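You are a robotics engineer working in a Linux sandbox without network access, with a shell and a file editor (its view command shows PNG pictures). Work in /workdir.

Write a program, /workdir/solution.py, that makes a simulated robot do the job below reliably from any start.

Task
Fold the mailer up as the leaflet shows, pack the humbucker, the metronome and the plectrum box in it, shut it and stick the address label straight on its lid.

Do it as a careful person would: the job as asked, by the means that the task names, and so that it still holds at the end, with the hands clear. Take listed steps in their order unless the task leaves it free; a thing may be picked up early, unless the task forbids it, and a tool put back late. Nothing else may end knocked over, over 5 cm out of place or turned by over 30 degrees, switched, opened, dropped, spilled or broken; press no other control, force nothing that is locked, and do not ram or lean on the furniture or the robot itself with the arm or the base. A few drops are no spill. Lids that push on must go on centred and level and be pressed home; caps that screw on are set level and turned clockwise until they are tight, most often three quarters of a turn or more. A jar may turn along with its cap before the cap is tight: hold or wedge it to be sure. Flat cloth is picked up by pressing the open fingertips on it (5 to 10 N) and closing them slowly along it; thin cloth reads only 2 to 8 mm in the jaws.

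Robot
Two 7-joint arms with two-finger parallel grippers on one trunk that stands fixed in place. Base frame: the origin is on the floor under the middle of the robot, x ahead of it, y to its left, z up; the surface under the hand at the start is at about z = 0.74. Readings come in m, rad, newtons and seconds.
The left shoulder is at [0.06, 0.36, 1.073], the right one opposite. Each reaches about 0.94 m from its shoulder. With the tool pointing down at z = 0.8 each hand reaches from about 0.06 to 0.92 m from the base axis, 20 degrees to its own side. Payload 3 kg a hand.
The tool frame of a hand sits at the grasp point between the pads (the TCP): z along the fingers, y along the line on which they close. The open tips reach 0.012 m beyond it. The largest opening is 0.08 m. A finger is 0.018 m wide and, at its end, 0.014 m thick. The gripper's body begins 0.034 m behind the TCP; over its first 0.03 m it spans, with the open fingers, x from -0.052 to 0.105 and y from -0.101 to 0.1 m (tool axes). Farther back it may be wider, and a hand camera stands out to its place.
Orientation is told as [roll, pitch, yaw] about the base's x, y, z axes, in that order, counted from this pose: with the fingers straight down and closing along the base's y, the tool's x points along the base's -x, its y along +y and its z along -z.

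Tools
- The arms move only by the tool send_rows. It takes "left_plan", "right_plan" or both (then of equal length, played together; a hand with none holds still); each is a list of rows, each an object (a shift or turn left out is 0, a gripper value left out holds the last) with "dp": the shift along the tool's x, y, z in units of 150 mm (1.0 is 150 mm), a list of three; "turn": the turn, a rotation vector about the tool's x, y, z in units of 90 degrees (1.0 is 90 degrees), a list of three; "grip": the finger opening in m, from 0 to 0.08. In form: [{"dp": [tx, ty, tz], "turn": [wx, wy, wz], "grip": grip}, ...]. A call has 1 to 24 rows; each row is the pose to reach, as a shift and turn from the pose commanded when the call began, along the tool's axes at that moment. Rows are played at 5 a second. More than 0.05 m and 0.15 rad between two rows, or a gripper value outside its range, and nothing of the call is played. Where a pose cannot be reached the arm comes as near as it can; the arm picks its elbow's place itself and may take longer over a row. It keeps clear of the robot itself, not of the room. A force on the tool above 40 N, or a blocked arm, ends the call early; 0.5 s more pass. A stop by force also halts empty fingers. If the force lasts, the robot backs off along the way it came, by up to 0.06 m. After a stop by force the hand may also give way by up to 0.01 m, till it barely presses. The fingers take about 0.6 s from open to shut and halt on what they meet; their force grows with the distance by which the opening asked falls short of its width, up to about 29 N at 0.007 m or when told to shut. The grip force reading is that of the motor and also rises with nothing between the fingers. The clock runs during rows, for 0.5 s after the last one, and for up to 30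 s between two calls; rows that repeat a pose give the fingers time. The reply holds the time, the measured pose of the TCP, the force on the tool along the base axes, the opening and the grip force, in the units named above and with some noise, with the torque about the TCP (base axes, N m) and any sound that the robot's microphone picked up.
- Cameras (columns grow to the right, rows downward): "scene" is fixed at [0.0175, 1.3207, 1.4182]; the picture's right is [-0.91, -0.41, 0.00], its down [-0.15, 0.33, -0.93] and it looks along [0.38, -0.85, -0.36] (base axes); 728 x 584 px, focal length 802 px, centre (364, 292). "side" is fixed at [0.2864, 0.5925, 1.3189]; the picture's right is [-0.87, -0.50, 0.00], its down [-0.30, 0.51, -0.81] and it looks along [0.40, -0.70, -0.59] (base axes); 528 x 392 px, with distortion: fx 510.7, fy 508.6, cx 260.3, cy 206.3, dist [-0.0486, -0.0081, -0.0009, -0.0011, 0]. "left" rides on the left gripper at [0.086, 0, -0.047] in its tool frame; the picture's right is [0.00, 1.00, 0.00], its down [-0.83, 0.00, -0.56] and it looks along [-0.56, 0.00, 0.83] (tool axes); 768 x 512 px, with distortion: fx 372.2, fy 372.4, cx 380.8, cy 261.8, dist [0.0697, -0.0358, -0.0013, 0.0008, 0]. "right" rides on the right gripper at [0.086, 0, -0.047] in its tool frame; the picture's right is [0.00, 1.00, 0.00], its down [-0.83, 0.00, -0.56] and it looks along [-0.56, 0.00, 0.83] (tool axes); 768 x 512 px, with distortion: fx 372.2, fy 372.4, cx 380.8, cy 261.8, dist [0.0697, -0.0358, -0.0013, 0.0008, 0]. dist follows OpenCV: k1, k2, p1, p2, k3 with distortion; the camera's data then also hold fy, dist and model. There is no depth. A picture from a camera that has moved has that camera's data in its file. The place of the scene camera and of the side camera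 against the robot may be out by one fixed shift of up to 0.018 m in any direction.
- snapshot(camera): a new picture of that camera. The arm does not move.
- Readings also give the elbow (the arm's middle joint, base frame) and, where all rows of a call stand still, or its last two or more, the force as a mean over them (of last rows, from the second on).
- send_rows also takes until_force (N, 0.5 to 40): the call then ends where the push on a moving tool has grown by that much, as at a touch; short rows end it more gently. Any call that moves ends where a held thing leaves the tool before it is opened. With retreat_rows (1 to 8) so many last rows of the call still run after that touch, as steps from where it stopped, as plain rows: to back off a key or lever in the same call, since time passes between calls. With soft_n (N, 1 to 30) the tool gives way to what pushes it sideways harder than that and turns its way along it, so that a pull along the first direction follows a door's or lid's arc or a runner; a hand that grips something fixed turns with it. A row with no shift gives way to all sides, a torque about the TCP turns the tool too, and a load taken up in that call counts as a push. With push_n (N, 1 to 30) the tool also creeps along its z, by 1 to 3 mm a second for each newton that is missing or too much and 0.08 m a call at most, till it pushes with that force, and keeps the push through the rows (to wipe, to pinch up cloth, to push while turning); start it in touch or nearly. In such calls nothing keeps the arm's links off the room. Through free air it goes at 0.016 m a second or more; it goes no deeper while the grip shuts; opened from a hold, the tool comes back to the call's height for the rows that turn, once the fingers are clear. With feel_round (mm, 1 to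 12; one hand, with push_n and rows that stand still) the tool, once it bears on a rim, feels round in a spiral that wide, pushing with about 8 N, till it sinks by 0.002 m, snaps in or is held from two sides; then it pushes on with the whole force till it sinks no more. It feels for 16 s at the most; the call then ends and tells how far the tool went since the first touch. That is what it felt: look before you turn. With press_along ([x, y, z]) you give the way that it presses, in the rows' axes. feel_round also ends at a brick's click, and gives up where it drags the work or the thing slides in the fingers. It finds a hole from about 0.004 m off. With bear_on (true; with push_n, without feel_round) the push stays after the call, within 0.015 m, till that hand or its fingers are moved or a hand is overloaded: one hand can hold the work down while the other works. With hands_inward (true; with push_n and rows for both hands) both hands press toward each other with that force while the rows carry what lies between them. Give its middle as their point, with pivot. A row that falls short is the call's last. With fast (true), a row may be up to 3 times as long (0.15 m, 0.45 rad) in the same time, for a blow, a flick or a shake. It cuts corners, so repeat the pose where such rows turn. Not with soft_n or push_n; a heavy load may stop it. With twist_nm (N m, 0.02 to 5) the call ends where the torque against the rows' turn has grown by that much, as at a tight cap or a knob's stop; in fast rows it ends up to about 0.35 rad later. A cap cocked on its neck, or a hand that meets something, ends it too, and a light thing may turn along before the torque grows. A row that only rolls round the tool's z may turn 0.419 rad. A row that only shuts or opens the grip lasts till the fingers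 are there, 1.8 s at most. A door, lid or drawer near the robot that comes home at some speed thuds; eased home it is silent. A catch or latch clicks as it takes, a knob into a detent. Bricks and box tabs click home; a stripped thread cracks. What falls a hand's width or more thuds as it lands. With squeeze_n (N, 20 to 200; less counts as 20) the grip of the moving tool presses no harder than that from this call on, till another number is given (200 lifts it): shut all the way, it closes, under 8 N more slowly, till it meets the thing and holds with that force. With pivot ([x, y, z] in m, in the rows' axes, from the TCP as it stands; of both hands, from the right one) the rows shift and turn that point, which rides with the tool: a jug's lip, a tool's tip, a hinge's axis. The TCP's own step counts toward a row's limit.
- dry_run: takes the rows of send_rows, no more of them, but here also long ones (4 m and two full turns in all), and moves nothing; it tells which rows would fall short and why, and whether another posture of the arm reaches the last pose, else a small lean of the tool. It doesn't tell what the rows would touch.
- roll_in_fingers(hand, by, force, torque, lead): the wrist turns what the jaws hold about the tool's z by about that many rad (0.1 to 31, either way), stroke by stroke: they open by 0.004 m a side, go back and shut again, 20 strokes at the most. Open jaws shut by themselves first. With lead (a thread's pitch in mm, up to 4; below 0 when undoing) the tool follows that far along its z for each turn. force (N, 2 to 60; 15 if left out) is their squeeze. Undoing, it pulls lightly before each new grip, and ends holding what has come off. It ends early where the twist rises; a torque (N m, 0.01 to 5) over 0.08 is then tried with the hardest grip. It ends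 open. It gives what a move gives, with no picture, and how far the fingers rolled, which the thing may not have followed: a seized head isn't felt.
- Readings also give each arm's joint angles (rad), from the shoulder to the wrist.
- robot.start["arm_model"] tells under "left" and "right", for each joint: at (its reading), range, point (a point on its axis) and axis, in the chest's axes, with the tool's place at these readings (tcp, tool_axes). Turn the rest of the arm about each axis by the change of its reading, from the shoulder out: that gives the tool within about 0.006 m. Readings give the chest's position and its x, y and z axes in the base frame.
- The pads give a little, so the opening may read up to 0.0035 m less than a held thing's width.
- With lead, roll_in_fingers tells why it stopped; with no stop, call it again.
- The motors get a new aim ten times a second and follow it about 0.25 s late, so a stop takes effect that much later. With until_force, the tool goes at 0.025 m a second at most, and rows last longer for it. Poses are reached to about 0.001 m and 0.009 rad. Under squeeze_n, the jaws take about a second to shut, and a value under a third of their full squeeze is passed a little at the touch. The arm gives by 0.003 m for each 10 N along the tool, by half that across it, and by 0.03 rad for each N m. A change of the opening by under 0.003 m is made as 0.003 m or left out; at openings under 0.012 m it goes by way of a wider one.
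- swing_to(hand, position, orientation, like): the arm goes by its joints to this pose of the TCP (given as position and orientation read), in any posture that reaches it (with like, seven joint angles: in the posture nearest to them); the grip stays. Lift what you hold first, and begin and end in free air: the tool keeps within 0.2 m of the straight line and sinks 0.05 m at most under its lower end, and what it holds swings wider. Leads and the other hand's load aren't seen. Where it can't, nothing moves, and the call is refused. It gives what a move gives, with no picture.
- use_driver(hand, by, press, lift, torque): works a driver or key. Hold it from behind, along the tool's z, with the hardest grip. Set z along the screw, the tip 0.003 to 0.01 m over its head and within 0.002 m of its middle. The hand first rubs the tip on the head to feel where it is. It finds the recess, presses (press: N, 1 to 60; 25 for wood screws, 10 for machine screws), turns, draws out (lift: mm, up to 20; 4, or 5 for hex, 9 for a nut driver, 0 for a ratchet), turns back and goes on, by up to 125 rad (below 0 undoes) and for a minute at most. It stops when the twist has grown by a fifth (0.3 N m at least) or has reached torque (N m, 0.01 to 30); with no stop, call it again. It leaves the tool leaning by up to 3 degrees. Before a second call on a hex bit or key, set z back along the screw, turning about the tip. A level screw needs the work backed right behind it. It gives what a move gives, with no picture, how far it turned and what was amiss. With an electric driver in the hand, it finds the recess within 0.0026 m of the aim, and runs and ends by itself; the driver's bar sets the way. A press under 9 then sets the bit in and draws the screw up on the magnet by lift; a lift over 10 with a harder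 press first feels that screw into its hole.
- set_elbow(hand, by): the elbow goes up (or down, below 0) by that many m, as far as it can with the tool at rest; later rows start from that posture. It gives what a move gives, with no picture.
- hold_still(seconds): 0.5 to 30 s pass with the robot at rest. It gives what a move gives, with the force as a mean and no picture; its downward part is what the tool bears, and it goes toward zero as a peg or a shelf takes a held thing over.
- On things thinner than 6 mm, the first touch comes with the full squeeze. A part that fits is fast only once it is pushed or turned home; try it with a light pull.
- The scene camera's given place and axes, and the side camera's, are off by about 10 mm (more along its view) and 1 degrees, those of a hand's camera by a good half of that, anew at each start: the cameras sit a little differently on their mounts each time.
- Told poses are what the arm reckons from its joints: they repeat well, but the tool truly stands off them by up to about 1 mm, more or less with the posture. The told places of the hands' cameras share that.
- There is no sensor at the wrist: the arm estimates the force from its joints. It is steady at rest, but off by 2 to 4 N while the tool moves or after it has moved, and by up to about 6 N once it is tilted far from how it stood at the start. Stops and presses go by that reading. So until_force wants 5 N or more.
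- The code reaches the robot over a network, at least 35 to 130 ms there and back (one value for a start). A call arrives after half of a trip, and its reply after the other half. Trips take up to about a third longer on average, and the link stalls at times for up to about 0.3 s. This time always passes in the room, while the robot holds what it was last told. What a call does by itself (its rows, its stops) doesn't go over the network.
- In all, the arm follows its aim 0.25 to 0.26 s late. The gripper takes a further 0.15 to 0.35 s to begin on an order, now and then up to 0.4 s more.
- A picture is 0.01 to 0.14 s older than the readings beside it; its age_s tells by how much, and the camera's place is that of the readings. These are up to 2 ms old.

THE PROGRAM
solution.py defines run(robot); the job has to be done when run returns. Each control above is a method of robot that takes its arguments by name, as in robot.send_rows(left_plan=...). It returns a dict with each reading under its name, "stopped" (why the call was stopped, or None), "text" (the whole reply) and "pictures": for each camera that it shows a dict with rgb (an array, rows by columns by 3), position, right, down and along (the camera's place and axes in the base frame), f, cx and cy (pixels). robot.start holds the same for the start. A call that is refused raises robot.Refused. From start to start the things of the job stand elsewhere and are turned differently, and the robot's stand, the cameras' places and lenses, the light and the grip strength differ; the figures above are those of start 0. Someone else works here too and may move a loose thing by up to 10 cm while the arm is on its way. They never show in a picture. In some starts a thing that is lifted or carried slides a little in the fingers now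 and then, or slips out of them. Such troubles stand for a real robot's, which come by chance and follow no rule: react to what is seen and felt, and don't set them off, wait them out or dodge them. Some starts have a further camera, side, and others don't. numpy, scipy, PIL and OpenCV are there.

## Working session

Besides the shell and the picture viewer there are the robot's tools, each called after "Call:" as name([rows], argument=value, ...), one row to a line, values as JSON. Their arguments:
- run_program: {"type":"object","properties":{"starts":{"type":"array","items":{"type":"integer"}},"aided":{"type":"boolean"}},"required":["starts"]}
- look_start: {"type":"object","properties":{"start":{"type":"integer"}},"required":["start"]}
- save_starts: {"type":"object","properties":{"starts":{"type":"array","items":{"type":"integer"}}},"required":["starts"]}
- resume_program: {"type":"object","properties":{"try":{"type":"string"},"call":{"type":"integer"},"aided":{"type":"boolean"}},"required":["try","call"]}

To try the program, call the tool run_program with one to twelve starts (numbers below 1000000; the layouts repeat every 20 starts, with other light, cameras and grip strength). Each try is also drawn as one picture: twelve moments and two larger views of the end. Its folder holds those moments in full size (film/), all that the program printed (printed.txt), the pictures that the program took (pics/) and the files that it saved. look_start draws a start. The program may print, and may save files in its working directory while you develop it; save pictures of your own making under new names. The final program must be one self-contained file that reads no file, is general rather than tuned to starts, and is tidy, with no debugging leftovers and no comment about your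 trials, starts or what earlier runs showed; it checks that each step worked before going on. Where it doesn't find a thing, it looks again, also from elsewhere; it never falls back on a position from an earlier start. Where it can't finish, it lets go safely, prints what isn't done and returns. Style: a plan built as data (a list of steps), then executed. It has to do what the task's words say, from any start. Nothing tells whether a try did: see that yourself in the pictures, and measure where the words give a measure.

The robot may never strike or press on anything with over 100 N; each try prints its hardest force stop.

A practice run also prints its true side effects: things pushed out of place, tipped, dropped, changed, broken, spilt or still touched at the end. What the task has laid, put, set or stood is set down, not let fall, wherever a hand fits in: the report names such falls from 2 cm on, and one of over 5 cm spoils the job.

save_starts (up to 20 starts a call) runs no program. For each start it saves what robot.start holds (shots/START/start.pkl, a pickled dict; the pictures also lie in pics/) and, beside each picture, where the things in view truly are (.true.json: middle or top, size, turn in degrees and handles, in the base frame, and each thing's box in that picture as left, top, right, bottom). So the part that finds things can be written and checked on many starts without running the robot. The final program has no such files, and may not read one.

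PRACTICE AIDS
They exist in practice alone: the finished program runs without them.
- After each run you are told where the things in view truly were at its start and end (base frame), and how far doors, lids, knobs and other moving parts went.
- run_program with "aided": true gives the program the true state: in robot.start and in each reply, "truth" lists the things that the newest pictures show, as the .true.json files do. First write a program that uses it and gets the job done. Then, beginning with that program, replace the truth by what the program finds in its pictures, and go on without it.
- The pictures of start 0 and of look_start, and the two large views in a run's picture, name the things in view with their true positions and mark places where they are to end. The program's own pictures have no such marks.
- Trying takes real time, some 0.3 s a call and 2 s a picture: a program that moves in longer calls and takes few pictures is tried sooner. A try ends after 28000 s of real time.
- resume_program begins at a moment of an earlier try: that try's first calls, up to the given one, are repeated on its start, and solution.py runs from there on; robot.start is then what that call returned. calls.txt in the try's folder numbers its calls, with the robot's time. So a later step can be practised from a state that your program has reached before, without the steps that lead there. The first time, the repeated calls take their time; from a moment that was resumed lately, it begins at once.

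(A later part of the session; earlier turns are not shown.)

View /workdir/runs/066_start7/film.png

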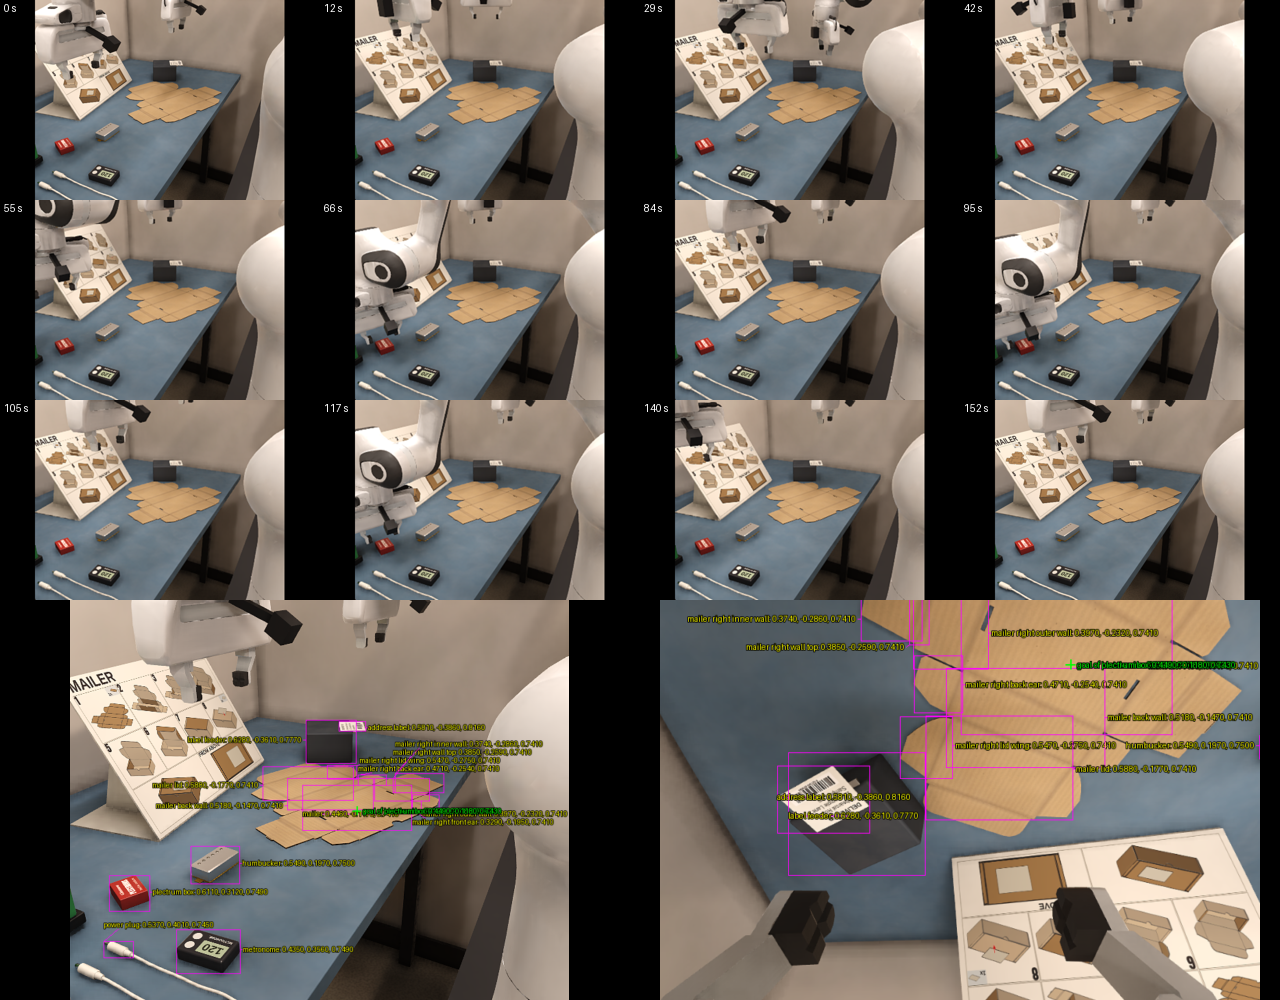

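```bash
cd /workdir; wc -l src/*.py; cat src/a_geometry.py src/b_arms.py
```

```text
  108 src/a_geometry.py
  174 src/b_arms.py
   97 src/c_model.py
  273 src/d_eyes.py
  100 src/e_job.py
  316 src/f_bench.py
  252 src/g_fold.py
  186 src/h_pack.py
  114 src/i_label.py
   55 src/j_plan.py
   79 src/x_dev.py
   10 src/x_survey.py
 1764 total
"""Fold a roll-end mailer, pack three things in it, shut it and label it.

Lengths are in mm and angles in degrees, except where they go to or come from the robot.
The mailer's frame has its origin under the middle of its floor: u runs along the front wall
(to the right, seen from the front), v towards the lid and z up.
"""
import itertools
import math
import re
from collections import namedtuple
from contextlib import contextmanager, suppress

import cv2
import numpy as np
from scipy.optimize import least_squares
from scipy.spatial.transform import Rotation

HANDS = ("left", "right")
TABLE_Z = 740.0
TIP = 12.0                      # how far the fingertips reach beyond the TCP
DOWN = np.diag([-1.0, 1.0, -1.0])

Pose = namedtuple("Pose", "p R grip", defaults=(None,))


class Trouble(Exception):
    """A step did not go as it should."""


# ---------------------------------------------------------------- geometry

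def vec(*values):
    return np.array(values, float)


def unit(angle):
    return vec(math.cos(math.radians(angle)), math.sin(math.radians(angle)))


def bearing(d):
    return math.degrees(math.atan2(d[1], d[0]))


def wrap(angle, period=360):
    return (angle + period / 2) % period - period / 2


def turn(axis, angle=1.0):
    """Rotation by angle about axis, whose length scales the angle."""
    return cv2.Rodrigues(np.asarray(axis, float) * math.radians(angle))[0]


def spin(angle):
    return turn((0, 0, 1), angle)


def rotvec(R):
    return Rotation.from_matrix(R).as_rotvec()


def blend(table, x):
    """Interpolate the columns of a table at the value x of its first one."""
    table = np.array(table, float)
    return [np.interp(x, table[:, 0], column) for column in table[:, 1:].T]


def swivel(pose, centre, axis, angle):
    Q = turn(axis, angle)
    return Pose(centre + Q @ (pose.p - centre), Q @ pose.R, pose.grip)


def raised(pose, height):
    return pose._replace(p=pose.p + vec(0, 0, height))


class Frame:
    """A place on the table. With side -1 it is mirrored: u then counts to the left."""

    def __init__(self, x, y, yaw, side=1):
        self.x, self.y, self.yaw, self.side = x, y, yaw, side
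        self.origin, self.axes = vec(x, y, TABLE_Z), spin(yaw)
        self.hand, self.other = HANDS[::-side]

    def seen_from(self, side):
        return Frame(self.x, self.y, self.yaw, side)

    def point(self, u, v, z):
        return self.origin + self.axes @ vec(self.side * u, v, z)

    def local(self, p):
        return (np.asarray(p) - self.origin) @ self.axes * (self.side, 1, 1)

    def at(self, point, camera, lean=0, to=0, x=0, y=0, back=0, grip=None):
        """The pose that puts a point of the fingertips' plane (x, y in the tool) on point.

        The camera's side of the hand faces the bearing camera, the hand leans by lean towards
        the bearing to, and it is drawn back along its fingers by back.
        """
        if self.side < 0:
            camera, to = 180 - camera, 180 - to
        R = self.axes @ turn((*unit(to + 90), 0), lean) @ spin(camera + 180) @ DOWN
        return Pose(self.point(*point) - R @ vec(x, self.side * y, TIP + back), R, grip)


def robot_frame(side):
    """The robot's own place, as a frame: u counts out to that side and v ahead."""
    return Frame(0, 0, -90, side)


# ---------------------------------------------------------------- arms

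# Arm postures: joint angles of an arm that points straight ahead with its hand unturned.
POSTURES = {
    "upright": (0.3, 0.4, -0.3, 2.3, 0.0, 0.8, 0.0),
    "lean back": (-0.6, 0.4, 0.6, 2.6, -1.9, 0.55, 1.9),
    "lean in": (0.0, 0.4, 0.0, 2.5, -1.6, 0.6, 1.6),
    "lean out": (0.9, 0.5, -0.7, 2.4, 1.7, 0.4, -1.7),
}
SHOULDER = vec(60, -360, 1073)


def split(R, hand):
    """An orientation as a lean vector and a heading within the wrist's range, in rad."""
    up = -R[:, 2]
    axis = vec(-up[1], up[0], 0)
    size = np.linalg.norm(axis)
    lean = axis * math.atan2(size, up[2]) / max(size, 1e-9)
    level = cv2.Rodrigues(-lean)[0] @ R @ DOWN
    side = 1 if hand == "right" else -1
    heading = (side * math.atan2(level[1, 0], level[0, 0]) + 2.2) % (2 * math.pi) - 2.2
    return np.append(lean, side * heading)


def join(parts):
    return cv2.Rodrigues(parts[:3])[0] @ spin(math.degrees(parts[3])) @ DOWN


def skeleton(model, angles):
    """The tool's pose and the places of the joints, in the chest's frame (m), at these joint angles."""
    R, shift, joints = np.eye(3), np.zeros(3), []
    for at, point, axis, angle in zip(model["at"], model["point"], model["axis"], angles):
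        joints.append(R @ point + shift)
        Q = turn(R @ axis, math.degrees(angle - at))
        R, shift = Q @ R, Q @ (shift - joints[-1]) + joints[-1]
    return Pose(R @ model["tcp"] + shift, R @ np.transpose(model["tool_axes"])), np.array(joints)


class Arms:
    """Moves the hands through poses given in the base frame."""

    def __init__(self, robot):
        self.robot, self.reading, self.clicks = robot, robot.start, 0
        self.aim = {hand: self.pose(hand) for hand in HANDS}

    def call(self, control, **arguments):
        try:
            reply = getattr(self.robot, control)(**arguments)
        except self.robot.Refused as refusal:
            raise Trouble(f"{control} was refused: {refusal}") from None
        if "left_position" in reply:
            self.reading = reply
        self.clicks += "click" in reply["text"]
        return reply

    def pose(self, hand):
        R = Rotation.from_euler("xyz", self.reading[hand + "_orientation"]).as_matrix()
        return Pose(vec(*self.reading[hand + "_position"]) * 1000, R @ DOWN)

    def force(self, hand):
        return vec(*self.reading[hand + "_ft_force"])

    def opening(self, hand):
        return self.reading[hand + "_gripper_width"] * 1000

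    def sync(self, hand):
        self.aim[hand] = self.pose(hand)

    def wait(self, seconds):
        self.call("hold_still", seconds=seconds)

    def rows(self, paths, step):
        """Cut the paths into rows of equal number that the arms can play."""
        rows = {hand: [] for hand in paths}
        last = {hand: self.aim[hand] for hand in paths}
        for i in range(max(map(len, paths.values()))):
            goal = {hand: path[min(i, len(path) - 1)] for hand, path in paths.items()}
            start = {hand: split(last[hand].R, hand) for hand in paths}
            change = {hand: split(goal[hand].R, hand) - start[hand] for hand in paths}
            count = math.ceil(max(
                max(np.linalg.norm(goal[hand].p - last[hand].p) / step,
                    np.linalg.norm(change[hand]) / 0.12,
                    np.linalg.norm(rotvec(last[hand].R.T @ goal[hand].R)) / 0.12)
                for hand in paths) - 1e-6)
            for t in np.linspace(0, 1, max(count, 1) + 1)[1:]:
                for hand in paths:
                    p = last[hand].p + (goal[hand].p - last[hand].p) * t
                    rows[hand].append(Pose(p, join(start[hand] + change[hand] * t), goal[hand].grip))
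            last = goal
        return rows

    def plan(self, hand, poses):
        p, R, _ = self.aim[hand]
        plan = []
        for pose in poses:
            row = {"dp": (R.T @ (pose.p - p) / 150).tolist(),
                   "turn": (rotvec(R.T @ pose.R) / (math.pi / 2)).tolist()}
            if pose.grip is not None:
                row["grip"] = float(np.clip(pose.grip, 0, 80)) / 1000
            plan.append(row)
        return plan

    def both(self, paths, step=30, **options):
        """Play a path for each hand named. Tells whether a touch that was asked for ended it."""
        rows = self.rows(paths, step)
        while any(rows.values()):
            plans = {hand + "_plan": self.plan(hand, poses[:24]) for hand, poses in rows.items()}
            reply = self.call("send_rows", **plans, **options)
            stopped = reply["stopped"] or ""
            if "left the tool" in stopped:
                done = int(re.search(r"row (\d+)", reply["text"]).group(1)) - 1
                count = len(next(iter(rows.values())))
                rows = {hand: rows.get(hand, [self.aim[hand]] * count)[done:] for hand in HANDS}
                for hand in HANDS:
                    self.sync(hand)
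                rows = self.rows(rows, step)
                continue
            for hand, poses in rows.items():
                self.aim[hand] = poses[:24][-1]._replace(grip=None)
                del poses[:24]
            if stopped or "out of reach" in reply["text"]:
                for hand in paths:
                    self.sync(hand)
                if "as much as was asked" in stopped:
                    return True
                raise Trouble(stopped or "a pose is out of reach")
        return False

    def go(self, hand, *poses, **options):
        return self.both({hand: poses}, **options)

    def grip(self, hand, opening):
        self.go(hand, self.aim[hand]._replace(grip=opening))

    def pinch(self, hand, card):
        self.grip(hand, 0)
        if not 1.2 < self.opening(hand) < 5:
            raise Trouble(card + " is not in the fingers")

    def joints_for(self, hand, pose, posture):
        """Joint angles like the posture's that reach the pose, off their limits and with the elbow kept in."""
        model, side = self.robot.start["arm_model"][hand], 1 if hand == "right" else -1
        low, high = np.transpose(model["range"])
        azimuth = math.radians(bearing(pose.p[:2] * (1, side) - SHOULDER[:2]))
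        like = POSTURES[posture] + vec(azimuth, 0, 0, 0, 0, 0, azimuth - side * split(pose.R, hand)[3])

        def misfit(angles):
            tool, joints = skeleton(model, angles)
            return np.hstack([300 * (tool.p - (pose.p - (0, 0, SHOULDER[2])) / 1000), 100 * rotvec(tool.R @ pose.R.T),
                              2 * np.maximum(0.35 - np.minimum(angles - low, high - angles), 0),
                              30 * np.maximum(-0.39 - side * joints[2:4, 1], 0), 0.3 * (angles - like)])

        return least_squares(misfit, np.clip(like, low + 0.1, high - 0.1), bounds=(low, high), max_nfev=40).x

    def swing(self, hand, pose, posture="upright"):
        """Go to a pose in free air by the joints, to end in the posture named."""
        like = self.joints_for(hand, pose, posture)
        self.call("swing_to", hand=hand, position=(pose.p / 1000).tolist(), like=like.tolist(),
                  orientation=Rotation.from_matrix(pose.R @ DOWN).as_euler("xyz").tolist())
        self.wait(0.5)
        self.sync(hand)
        self.go(hand, pose)

    def travel(self, hand, pose):
        """Go to a pose high over the bench. Rows let the elbow wander, so wide turns are swung."""
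        if np.linalg.norm(rotvec(self.aim[hand].R.T @ pose.R)) < 0.5:
            self.go(hand, pose, step=45)
            off = self.reading[hand + "_joint angles"] - self.joints_for(hand, pose, "upright")
            if self.reading[hand + "_elbow"][1] > -0.4 and np.abs(off).max() < 0.8:
                return
        self.swing(hand, pose)
```

```bash
cd /workdir; cat src/e_job.py src/f_bench.py
```

```text
# ---------------------------------------------------------------- the state of the job

class Room:
    """A map of how far each spot of the bench is from anything in the way."""

    CELL = 4
    SPOTS = np.insert(np.mgrid[100:1000:CELL, -700:700:CELL], 2, TABLE_Z, 0).transpose(1, 2, 0).astype(float)

    def __init__(self, blocked):
        self.blocked = blocked
        outside, inside = (cv2.distanceTransform(np.uint8(mask), cv2.DIST_L2, 5) for mask in (~blocked, blocked))
        self.distance = np.minimum(outside - inside, 250) * self.CELL

    @classmethod
    def cells(cls, points):
        return (points - cls.SPOTS[0, 0])[..., 1::-1] / cls.CELL

    @classmethod
    def under(cls, solids):
        mask = np.zeros(cls.SPOTS.shape[:2], np.uint8)
        for solid in solids:
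            cv2.fillConvexPoly(mask, cv2.convexHull(np.int32(cls.cells(solid) + 0.5)), 1)
        return mask > 0

    def with_(self, solids):
        return Room(self.blocked | self.under(solids))

    def crowding(self, points, places, margin):
        """For each place of a shape, how deep its points come into the margin round what is in the way."""
        x, y, yaw = vec(*places).T[..., None]
        spots = (points[:, 0] + 1j * points[:, 1]) * np.exp(1j * np.radians(yaw)) + x + 1j * y
        spots = np.dstack([spots.real, spots.imag, 0 * spots.real])
        return np.maximum(margin - sample(self.distance, self.cells(spots)), 0).max(1)


class Job:
    """The robot and what it knows of the bench."""

    def __init__(self, robot):
        self.arms = Arms(robot)
        self.cameras = {}
        self.place, self.angles = None, {}      # of the mailer
        self.items, self.label = {}, None       # where they were last seen
        self.edge, self.sites = None, {}
        self.room = self.bulky = None           # all that is in the way, and the bulky part of it
        self.latched, self.packed, self.labelled = set(), set(), False

    def box(self, side=1):
        return Frame(*self.place, side)

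    def view(self, hand):
        picture = self.arms.call("snapshot", camera=hand)["pictures"][hand]
        if hand not in self.cameras:
            self.cameras[hand] = Camera(picture)
        return View(self.cameras[hand], picture, self.arms.opening(hand))

    def views_from(self, poses):
        for hand, pose in poses.items():
            self.arms.travel(hand, pose)
        self.arms.wait(0.5)
        return [self.view(hand) for hand in poses]

    def look(self, *changed):
        """Find the mailer from both ends: as expected, with other angles at the creases changed, or moved."""
        views = []
        for ahead, height, enough in ((0, 230, 0.8), (-70, 300, 0.77), (60, 340, 0.68)):
            ends = [Frame(*self.place[:2], -90, side) for side in (-1, 1)]
            views += self.views_from({end.hand: station(end, ahead, height) for end in ends})
            fits = [fit_mailer(views, self.place, self.angles, changed)]
            if fits[0][2] < 0.86:
                for place in (fits[0][0], find_mailer(views, self.place, (126, 126, 45), self.angles)):
                    fits.append(fit_mailer(views, place, find_angles(views, place, self.angles, changed), changed))
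            place, angles, share = max(fits, key=lambda fit: fit[2])
            if share > enough:
                self.place, self.angles = place, angles
                return
        raise Trouble("the mailer does not look as it should")

    def back_off(self):
        """Let go gently and take both hands up and away, as far as each will go."""
        arms = self.arms
        for hand in HANDS:
            with suppress(Trouble):
                arms.sync(hand)
                pose = arms.aim[hand]
                back = pose._replace(p=pose.p - 60 * pose.R[:, 2])
                arms.go(hand, raised(pose, 3)._replace(grip=arms.opening(hand) + 20))
                arms.go(hand, raised(back, 10), raised(back, max(1000 - back.p[2], 10)), step=15)
        for side in (-1, 1, -1):
            with suppress(Trouble):
                arms.swing(robot_frame(side).hand, robot_frame(side).at((240, 480, 290), -90, grip=80))


def station(end, ahead=0, height=230):
    """Where a hand waits and looks, beside its end of the mailer."""
    pose = end.at((200, ahead, height), 0, grip=80)
    pose.p[0] = max(pose.p[0], 450)
    return pose


# ---------------------------------------------------------------- making room and laying out the blank

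# Views of the bench: fingertips, bearing of the camera, lean and its bearing, in the robot's frame.
SURVEY = [((200, 430, 330), -90, 18, 90), ((230, 560, 300), -160, 0, 0), ((170, 450, 190), -50, 0, 0),
          ((170, 520, 260), 0, 0, 0), ((190, 560, 290), 70, 0, 0)]
SECOND_SURVEY = [((330, 560, 330), -90, 10, 90), ((130, 600, 300), -60, 0, 0),
                 ((300, 450, 290), 0, 20, 180), ((260, 640, 290), 40, 0, 0)]
OVERHANG = 75                   # the floor's middle lies this far in from the edge while the lid is levered up
MIDDLE = vec(0, 36, 0)          # the blank turns about this point
BLANK = fringe(folded({}), 1, count=90)

# For each stage: where the mailer best stands, and the oblongs round it that it and the hands sweep
# at the height of the items and at the height of the bulky things.
Site = namedtuple("Site", "x y low high")
END_LOW = [(-352, 105, -62, 10), (-292, 105, 10, 55), (-300, -100, 55, 110), (-312, -115, 110, 146), (-186, -125, 146, 183)]
END_HIGH = [(-365, 212, -110, 60), (-230, 200, -165, -110), (-312, -100, 60, 148), (-240, -125, 148, 225)]
SITES = {
    "front": Site(None, 40, [(-212, 212, -105, 105), (-130, 205, 105, 270)], [(-298, 212, -105, 105), (-130, 233, 105, 280)]),
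    "left": Site(510, 10, END_LOW + [(105, 212, -62, 62)], END_HIGH),
    "right": Site(510, 120, *([(-u1, -u0, v0, v1) for u0, u1, v0, v1 in areas] for areas in (END_LOW, END_HIGH))),
    "packing": Site(510, 60, [(-105, 105, -55, 55)], [(-260, 200, -110, 130)]),
}


def patches(areas):
    return [prism(oblong(*area), 0, 0) for area in areas]


def carpet(length, width):
    """Points all over an oblong."""
    return np.insert(np.mgrid[-0.5:0.5:7j, -0.5:0.5:7j].reshape(2, -1).T * (length, width), 2, 0, 1)


def item_at(name, place, margin=0):
    return placed(block(ITEMS[name].length + 2 * margin, ITEMS[name].width + 2 * margin, 0, 0), *place)


def survey(job):
    """Look round, set the cameras right by the blank, and find everything."""
    views = []
    for poses in (SURVEY, SECOND_SURVEY):
        for pose in poses:
            views += job.views_from({robot_frame(side).hand: robot_frame(side).at(*pose, grip=80) for side in (-1, 1)})
        place = find_mailer(views[:2] + views[-4:-2], (520, -30, 0), (240, 250, 180), {})
        job.place, share = calibrate(views, [job.cameras[hand] for hand in HANDS], place)
        job.items = {name: find_item(views[::2], name, (560, 200), (320, 260)) for name in ITEMS}
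        job.label = find_feeder(views[1::2], (520, -360, -90), (260, 200, 90))
        if share > 0.5 and job.label is not None and all(place is not None for place in job.items.values()):
            break
    else:
        raise Trouble("not everything of the job is in sight")
    job.edge = find_edge(views)
    map_bench(job, views)


def map_bench(job, views):
    """Note what is in the way, and choose the sites."""
    clear, seen = (sum(view.read(colour, Room.SPOTS) for view in views) for colour in ("table", "seen"))
    loose = Room.under(mailer_at(job.place, {}) + [item_at(name, place, 16) for name, place in job.items.items()])
    free = morph(loose, cv2.MORPH_DILATE, 5)
    free |= (clear > 0.55 * seen + 0.1) | (Room.SPOTS[..., 0] < job.edge + 12)
    taken = ~free | Room.under([placed(FEEDER, *job.label)])
    job.room = Room(morph(taken, cv2.MORPH_CLOSE, 15))
    job.bulky = Room(morph(morph(taken, cv2.MORPH_CLOSE, 3), cv2.MORPH_OPEN, 9))
    for name, site in SITES.items():
        best = vec(site.x or job.edge + OVERHANG, site.y, -90)
        places = grid(best, (55 if site.x else 0, 70, 0), (5, 5, 1))
        places = places[places[:, 0] > job.edge + 68]
        low, high = (fringe(patches(areas), 1, count=140) for areas in (site.low, site.high))
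        cost = 2 * job.room.crowding(low, places, 5) + 6 * job.bulky.crowding(high, places, 10)
        job.sites[name] = places[np.argmin(cost + np.linalg.norm(places - best, axis=1))]


def find_feeder(views, centre, reach):
    """The place of the label that the feeder holds out."""
    return find_label(views, centre, reach, FEEDER_TOP, [("dark", vec((-30, 50, 75), (0, 70, 75), (30, 50, 75)))])


def routes(job, goal):
    """Ways of the blank to goal, the least crowded first: it is shifted, turned and shifted again."""
    start, end = (vec(*placed(MIDDLE, *place)[:2], place[2]) for place in (job.place, goal))
    angle = wrap(end[2] - start[2])
    ways = []
    for angle in [angle] + [angle - math.copysign(360, angle)] * int(abs(angle) > 130):
        for via in [start, end, *grid((max(job.edge + 180, 480), 0, 0), (60, 100, 0), (20, 20, 1))]:
            stops = vec(start, (*via[:2], start[2]), (*via[:2], start[2] + angle), (*end[:2], start[2] + angle))
            lengths = np.linalg.norm(np.diff(stops, axis=0) * (1, 1, 3), axis=1)
            way = np.vstack([np.linspace(a, b, math.ceil(length / 14) + 1)[1:] for a, b, length in zip(stops, stops[1:], lengths)])
            way = vec(*[(*placed(-MIDDLE, *place)[:2], place[2]) for place in way])
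            cramped = max(430 - via[0], job.edge + 130 - via[0], 0) * abs(angle) / 4
            ways.append((np.sum(job.room.crowding(BLANK, way, 25) ** 2) + lengths.sum() + cramped, way))
    return [way for _, way in sorted(ways, key=lambda way: way[0])]


def cage(place, corner, headings, z, gap):
    """Poses with the shut fingertips in two opposite corners between an ear and a side wall.

    The signs in corner tell which of them the right hand takes.
    """
    poses = {}
    for side, hand in zip((-1, 1), HANDS):
        c, s = np.abs(unit(side * headings[hand] - 90 - place[2]))
        tip = side * vec(*corner) * (142.2 + 14 * c + 9 * s + gap, 52.8 + 9 * c + 14 * s + gap)
        x, y, _ = Frame(*place).point(*tip, 0)
        poses[hand] = robot_frame(side).at((-side * y, x, z), headings[hand] - 90, grip=0)
    return poses


def cage_reach(job, way, corner, heading, margin):
    """For each hand, how many places of the way it can follow with that heading."""
    poses = [cage(place, corner, dict.fromkeys(HANDS, heading), 0, 6) for place in way]
    left, right = (vec(*[pose[hand].p[:2] for pose in poses]) for hand in HANDS)
    counts = {}
    for side, hand, tips in zip((-1, 1), HANDS, (left, right)):
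        x, y = (tips * (1, side) - SHOULDER[:2]).T
        fits = (left - right)[:, 1] > 50
        inset = tips[:, 0] - job.edge       # a tip that has left the table must not run into its edge
        fits &= (np.minimum.accumulate(inset) > -6) | (inset < -19) | (np.diff(inset, prepend=inset[0]) <= 0)
        fits &= (np.hypot(x, y) > 295) & (x > 170) & (np.degrees(np.arctan2(y, x)) - heading < 106)
        fits &= job.bulky.crowding(HAND, np.insert(tips, 2, 180 + side * heading, 1), margin) == 0
        counts[hand] = np.append(fits, False).argmin()
    return counts


def next_leg(job, goal):
    """The hold that takes the blank farthest on its way, and that part of the way."""
    ways, legs = routes(job, goal)[:10], []
    for margin, way in itertools.product((4, -2, -8), ways):
        way = [job.place, *way]
        for corner in ((1, -1), (1, 1), (-1, 1), (-1, -1)):
            reach = {heading: cage_reach(job, way, corner, heading, margin) for heading in (0, 90, -90, 45, -45)}
            count = min(max(counts[hand] for counts in reach.values()) for hand in HANDS)
            headings = {hand: next(heading for heading in reach if reach[heading][hand] >= count) for hand in HANDS}
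            legs.append((corner, headings, way[:count]))
        if any(len(leg[2]) >= min(4, len(way)) for leg in legs):
            break
    return max(legs, key=lambda leg: len(leg[2]))


def lay_out_blank(job):
    """Move the flat blank between two fingertips until it lies square at the table's edge."""
    arms = job.arms

    def move(*stages, **options):
        poses = [cage(place, corner, headings, z, gap) for place, z, gap in stages]
        arms.both({hand: [pose[hand] for pose in poses] for hand in HANDS}, **options)

    job.look()
    goal = job.sites["front"]
    for _ in range(10):
        if blank_is_laid_out(job):
            return
        corner, headings, way = next_leg(job, goal)
        if len(way) < 2:
            raise Trouble("there is no room for the hands at the blank")
        move((way[0], 90, 6), (way[0], 10, 6), (way[0], 3.5, 6), step=45)
        move((way[0], 1.3, 6), step=0.8)
        move(*[(place, 1.3, 0.8) for place in way], step=14, until_force=16)
        job.place = reached = min(way, key=lambda place: sum(
            np.linalg.norm(pose.p - arms.aim[hand].p) for hand, pose in cage(place, corner, headings, 1.3, 0.8).items()))
        move((reached, 1.5, 5), (reached, 120, 5))
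        job.look()
        if np.allclose(reached[:2], goal[:2]):
            lag = reached - job.place
            goal = job.sites["front"] + np.clip((*lag[:2], wrap(lag[2])), -4, 4)


def blank_is_laid_out(job):
    x, y, yaw = job.place - job.sites["front"]
    return abs(x) < 3.5 and abs(y) < 8 and abs(wrap(yaw)) < 2.2


def over(place, z, shift=0, grip=None):
    """The left hand over an item, to close across it, with the fingertips at z."""
    return Frame(*place).at((0, 0, z), 180, x=-shift, grip=grip)


def in_reach(places):
    """Which of these places the left hand can stand over."""
    return (np.linalg.norm(places[:, :2] * (1, -1) - SHOULDER[:2], axis=1) > 320) & (np.abs(places[:, 2] + 30) < 110)


def hand_room(job):
    """What the left hand's body has to keep clear of while it handles the items."""
    return job.bulky.with_([placed(solid, *job.sites["packing"]) for solid in patches([(-135, 135, 35, 100), (-100, 100, -55, 55)])])


def grasps(place):
    """The item's place, named with each turn that the wrist can take it in."""
    x, y, yaw = place
    return vec(*[(x, y, angle) for angle in (yaw % 180 - 180, yaw % 180) if -150 < angle < 82] or [(x, y, yaw % 180)])


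def grasp(room, place):
    places = grasps(place)
    return places[np.argmin(room.crowding(HAND, places + (0, 0, 180), 15) + np.abs(places[:, 2] + 30) / 50)]


def sight(job, name):
    """Find an item from straight above. Where it is no longer there, look round for it."""
    room, left = hand_room(job) if job.latched else job.bulky, robot_frame(-1)
    for _ in range(3):
        place = grasp(room, job.items[name])
        x, y, _ = place
        stances = [over(place, 170, grip=80), left.at((max(y, 150), min(x, 700), 300), -40, grip=80),
                   left.at((220, 520, 330), -90, grip=80), left.at((300, 520, 300), 20, grip=80)]
        for stance, reach in zip(stances, (130, 130, 320, 320)):
            found = find_item(job.views_from({"left": stance}), name, (x, y), (reach, reach))
            if found is not None:
                break
        else:
            break
        job.items[name] = grasp(room, found)
        if stance is stances[0] and np.hypot(*(found - place)[:2]) < 40:
            return
    if found is None:
        raise Trouble(f"the {name} is not in sight")


def pick(job, name, shift):
    """Take an item by its long sides, shift from its middle towards the camera, and lift it a little."""
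    arms, width = job.arms, ITEMS[name].width
    for _ in range(4):
        arms.go("left", raised(arms.aim["left"], max(TABLE_Z + 180 - arms.aim["left"].p[2], 0)), step=45)
        sight(job, name)
        place = job.items[name]
        arms.go("left", over(place, 80, shift, width + 22), over(place, 36, shift), step=45)
        if not arms.go("left", over(place, 9, shift), step=6, until_force=8):
            arms.grip("left", 0)
            arms.go("left", over(place, 36, shift))
            if holds(job, name):
                return
            arms.go("left", over(place, 10, shift))
        arms.grip("left", max(arms.opening("left"), width) + 14)
    raise Trouble(f"the {name} could not be picked up")


def low_way(job, start, goal, shift):
    """Poses that carry an item low from one place to another, by way of the spot that keeps the hand clearest."""
    lid = Room(Room.under([solid for solid in mailer_at(job.place, job.angles) if solid[:, 2].max() > TABLE_Z + 70]))

    def cost(via):
        places = np.vstack([np.linspace(start, via, 10), np.linspace(via, goal, 10)]) + (0, 0, 180)
        length = np.linalg.norm(np.diff(places, axis=0), axis=1).sum()
        return length + np.sum(job.bulky.crowding(HAND, places, 10) / 2 + lid.crowding(HAND, places, 18) ** 2
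                               + job.bulky.crowding(carpet(70, 90), places, 15) ** 2)

    vias = grid((start + goal) / 2, (100, 100, 75), (20, 20, 25))
    via = min([(start + goal) / 2, *vias[in_reach(vias)]], key=cost)
    return [over(place, 36, shift) for place in (start, via, goal)]


def carry(job, name, way):
    for pose in way:
        job.arms.go("left", pose)
        if not holds(job, name):
            raise Trouble(f"the {name} slipped out of the fingers")


def put_down(job, name, lifted):
    """Lower the held item from where it hangs a little over the table, and let go."""
    arms = job.arms
    arms.go("left", lifted, raised(lifted, -10))
    arms.go("left", raised(lifted, -27.5), step=3, until_force=8)
    arms.grip("left", ITEMS[name].width + 16)
    arms.go("left", raised(lifted, 24))


def holds(job, name):
    return abs(job.arms.opening("left") - ITEMS[name].width + 1) < 5


def hindrance(job, name, places):
    """How far an item at each of these places would be in the way, or hard to get at later."""
    item, sites = ITEMS[name], job.sites
    needed = [placed(solid, *sites[site]) for site in SITES for solid in patches(SITES[site].low)]
    needed += [solid for stop in routes(job, sites["front"])[0][::2] for solid in mailer_at(stop, {})]
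    needed.append(np.vstack([placed(block(424, 110, 0, 0), *sites[site]) for site in ("front", "left")]))
    return (Room(Room.under(needed)).crowding(carpet(item.length, item.width), places, 12)
            + hand_room(job).crowding(HAND, places + (0, 0, 180), 8))


def parking(job, name):
    """The best place for an item to wait."""
    item, place = ITEMS[name], job.items[name]
    places = grid((570, 290, -30), (260, 130, 95), (10, 10, 22.5))
    places = places[(places[:, 0] > job.edge + 60) & in_reach(places)]
    others = [item_at(other, job.items[other]) for other in ITEMS if other != name] + mailer_at(job.place, {})
    room = job.room.with_(others)
    cost = hindrance(job, name, places) + room.crowding(carpet(item.length, item.width), places, 10)
    cost += room.crowding(carpet(20, item.width + 50), places, 3)
    fingers = [placed(block(20, ITEMS[other].width + 50, 0, 0), *job.items[other]) for other in ITEMS if other != name]
    cost += Room(Room.under(fingers)).crowding(carpet(item.length, item.width), places, 6)
    return places[np.argmin(40 * cost + np.linalg.norm((places - place)[:, :2], axis=1) + np.maximum(places[:, 0] - 740, 0) * 2)]


def in_the_way(job, name):
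    return hindrance(job, name, grasps(job.items[name])).min()


def room_is_made(job):
    return all(in_the_way(job, name) < 16 for name in ITEMS)


def make_room(job):
    """Move the items that lie where the blank or the hands will go."""
    for name in sorted(ITEMS, key=lambda name: -job.items[name][0]):
        if in_the_way(job, name) > 6:
            pick(job, name, 0)
            goal = parking(job, name)
            carry(job, name, low_way(job, job.items[name], goal, 0)[1:])
            job.items[name] = goal
            put_down(job, name, over(goal, 36))
            sight(job, name)
```

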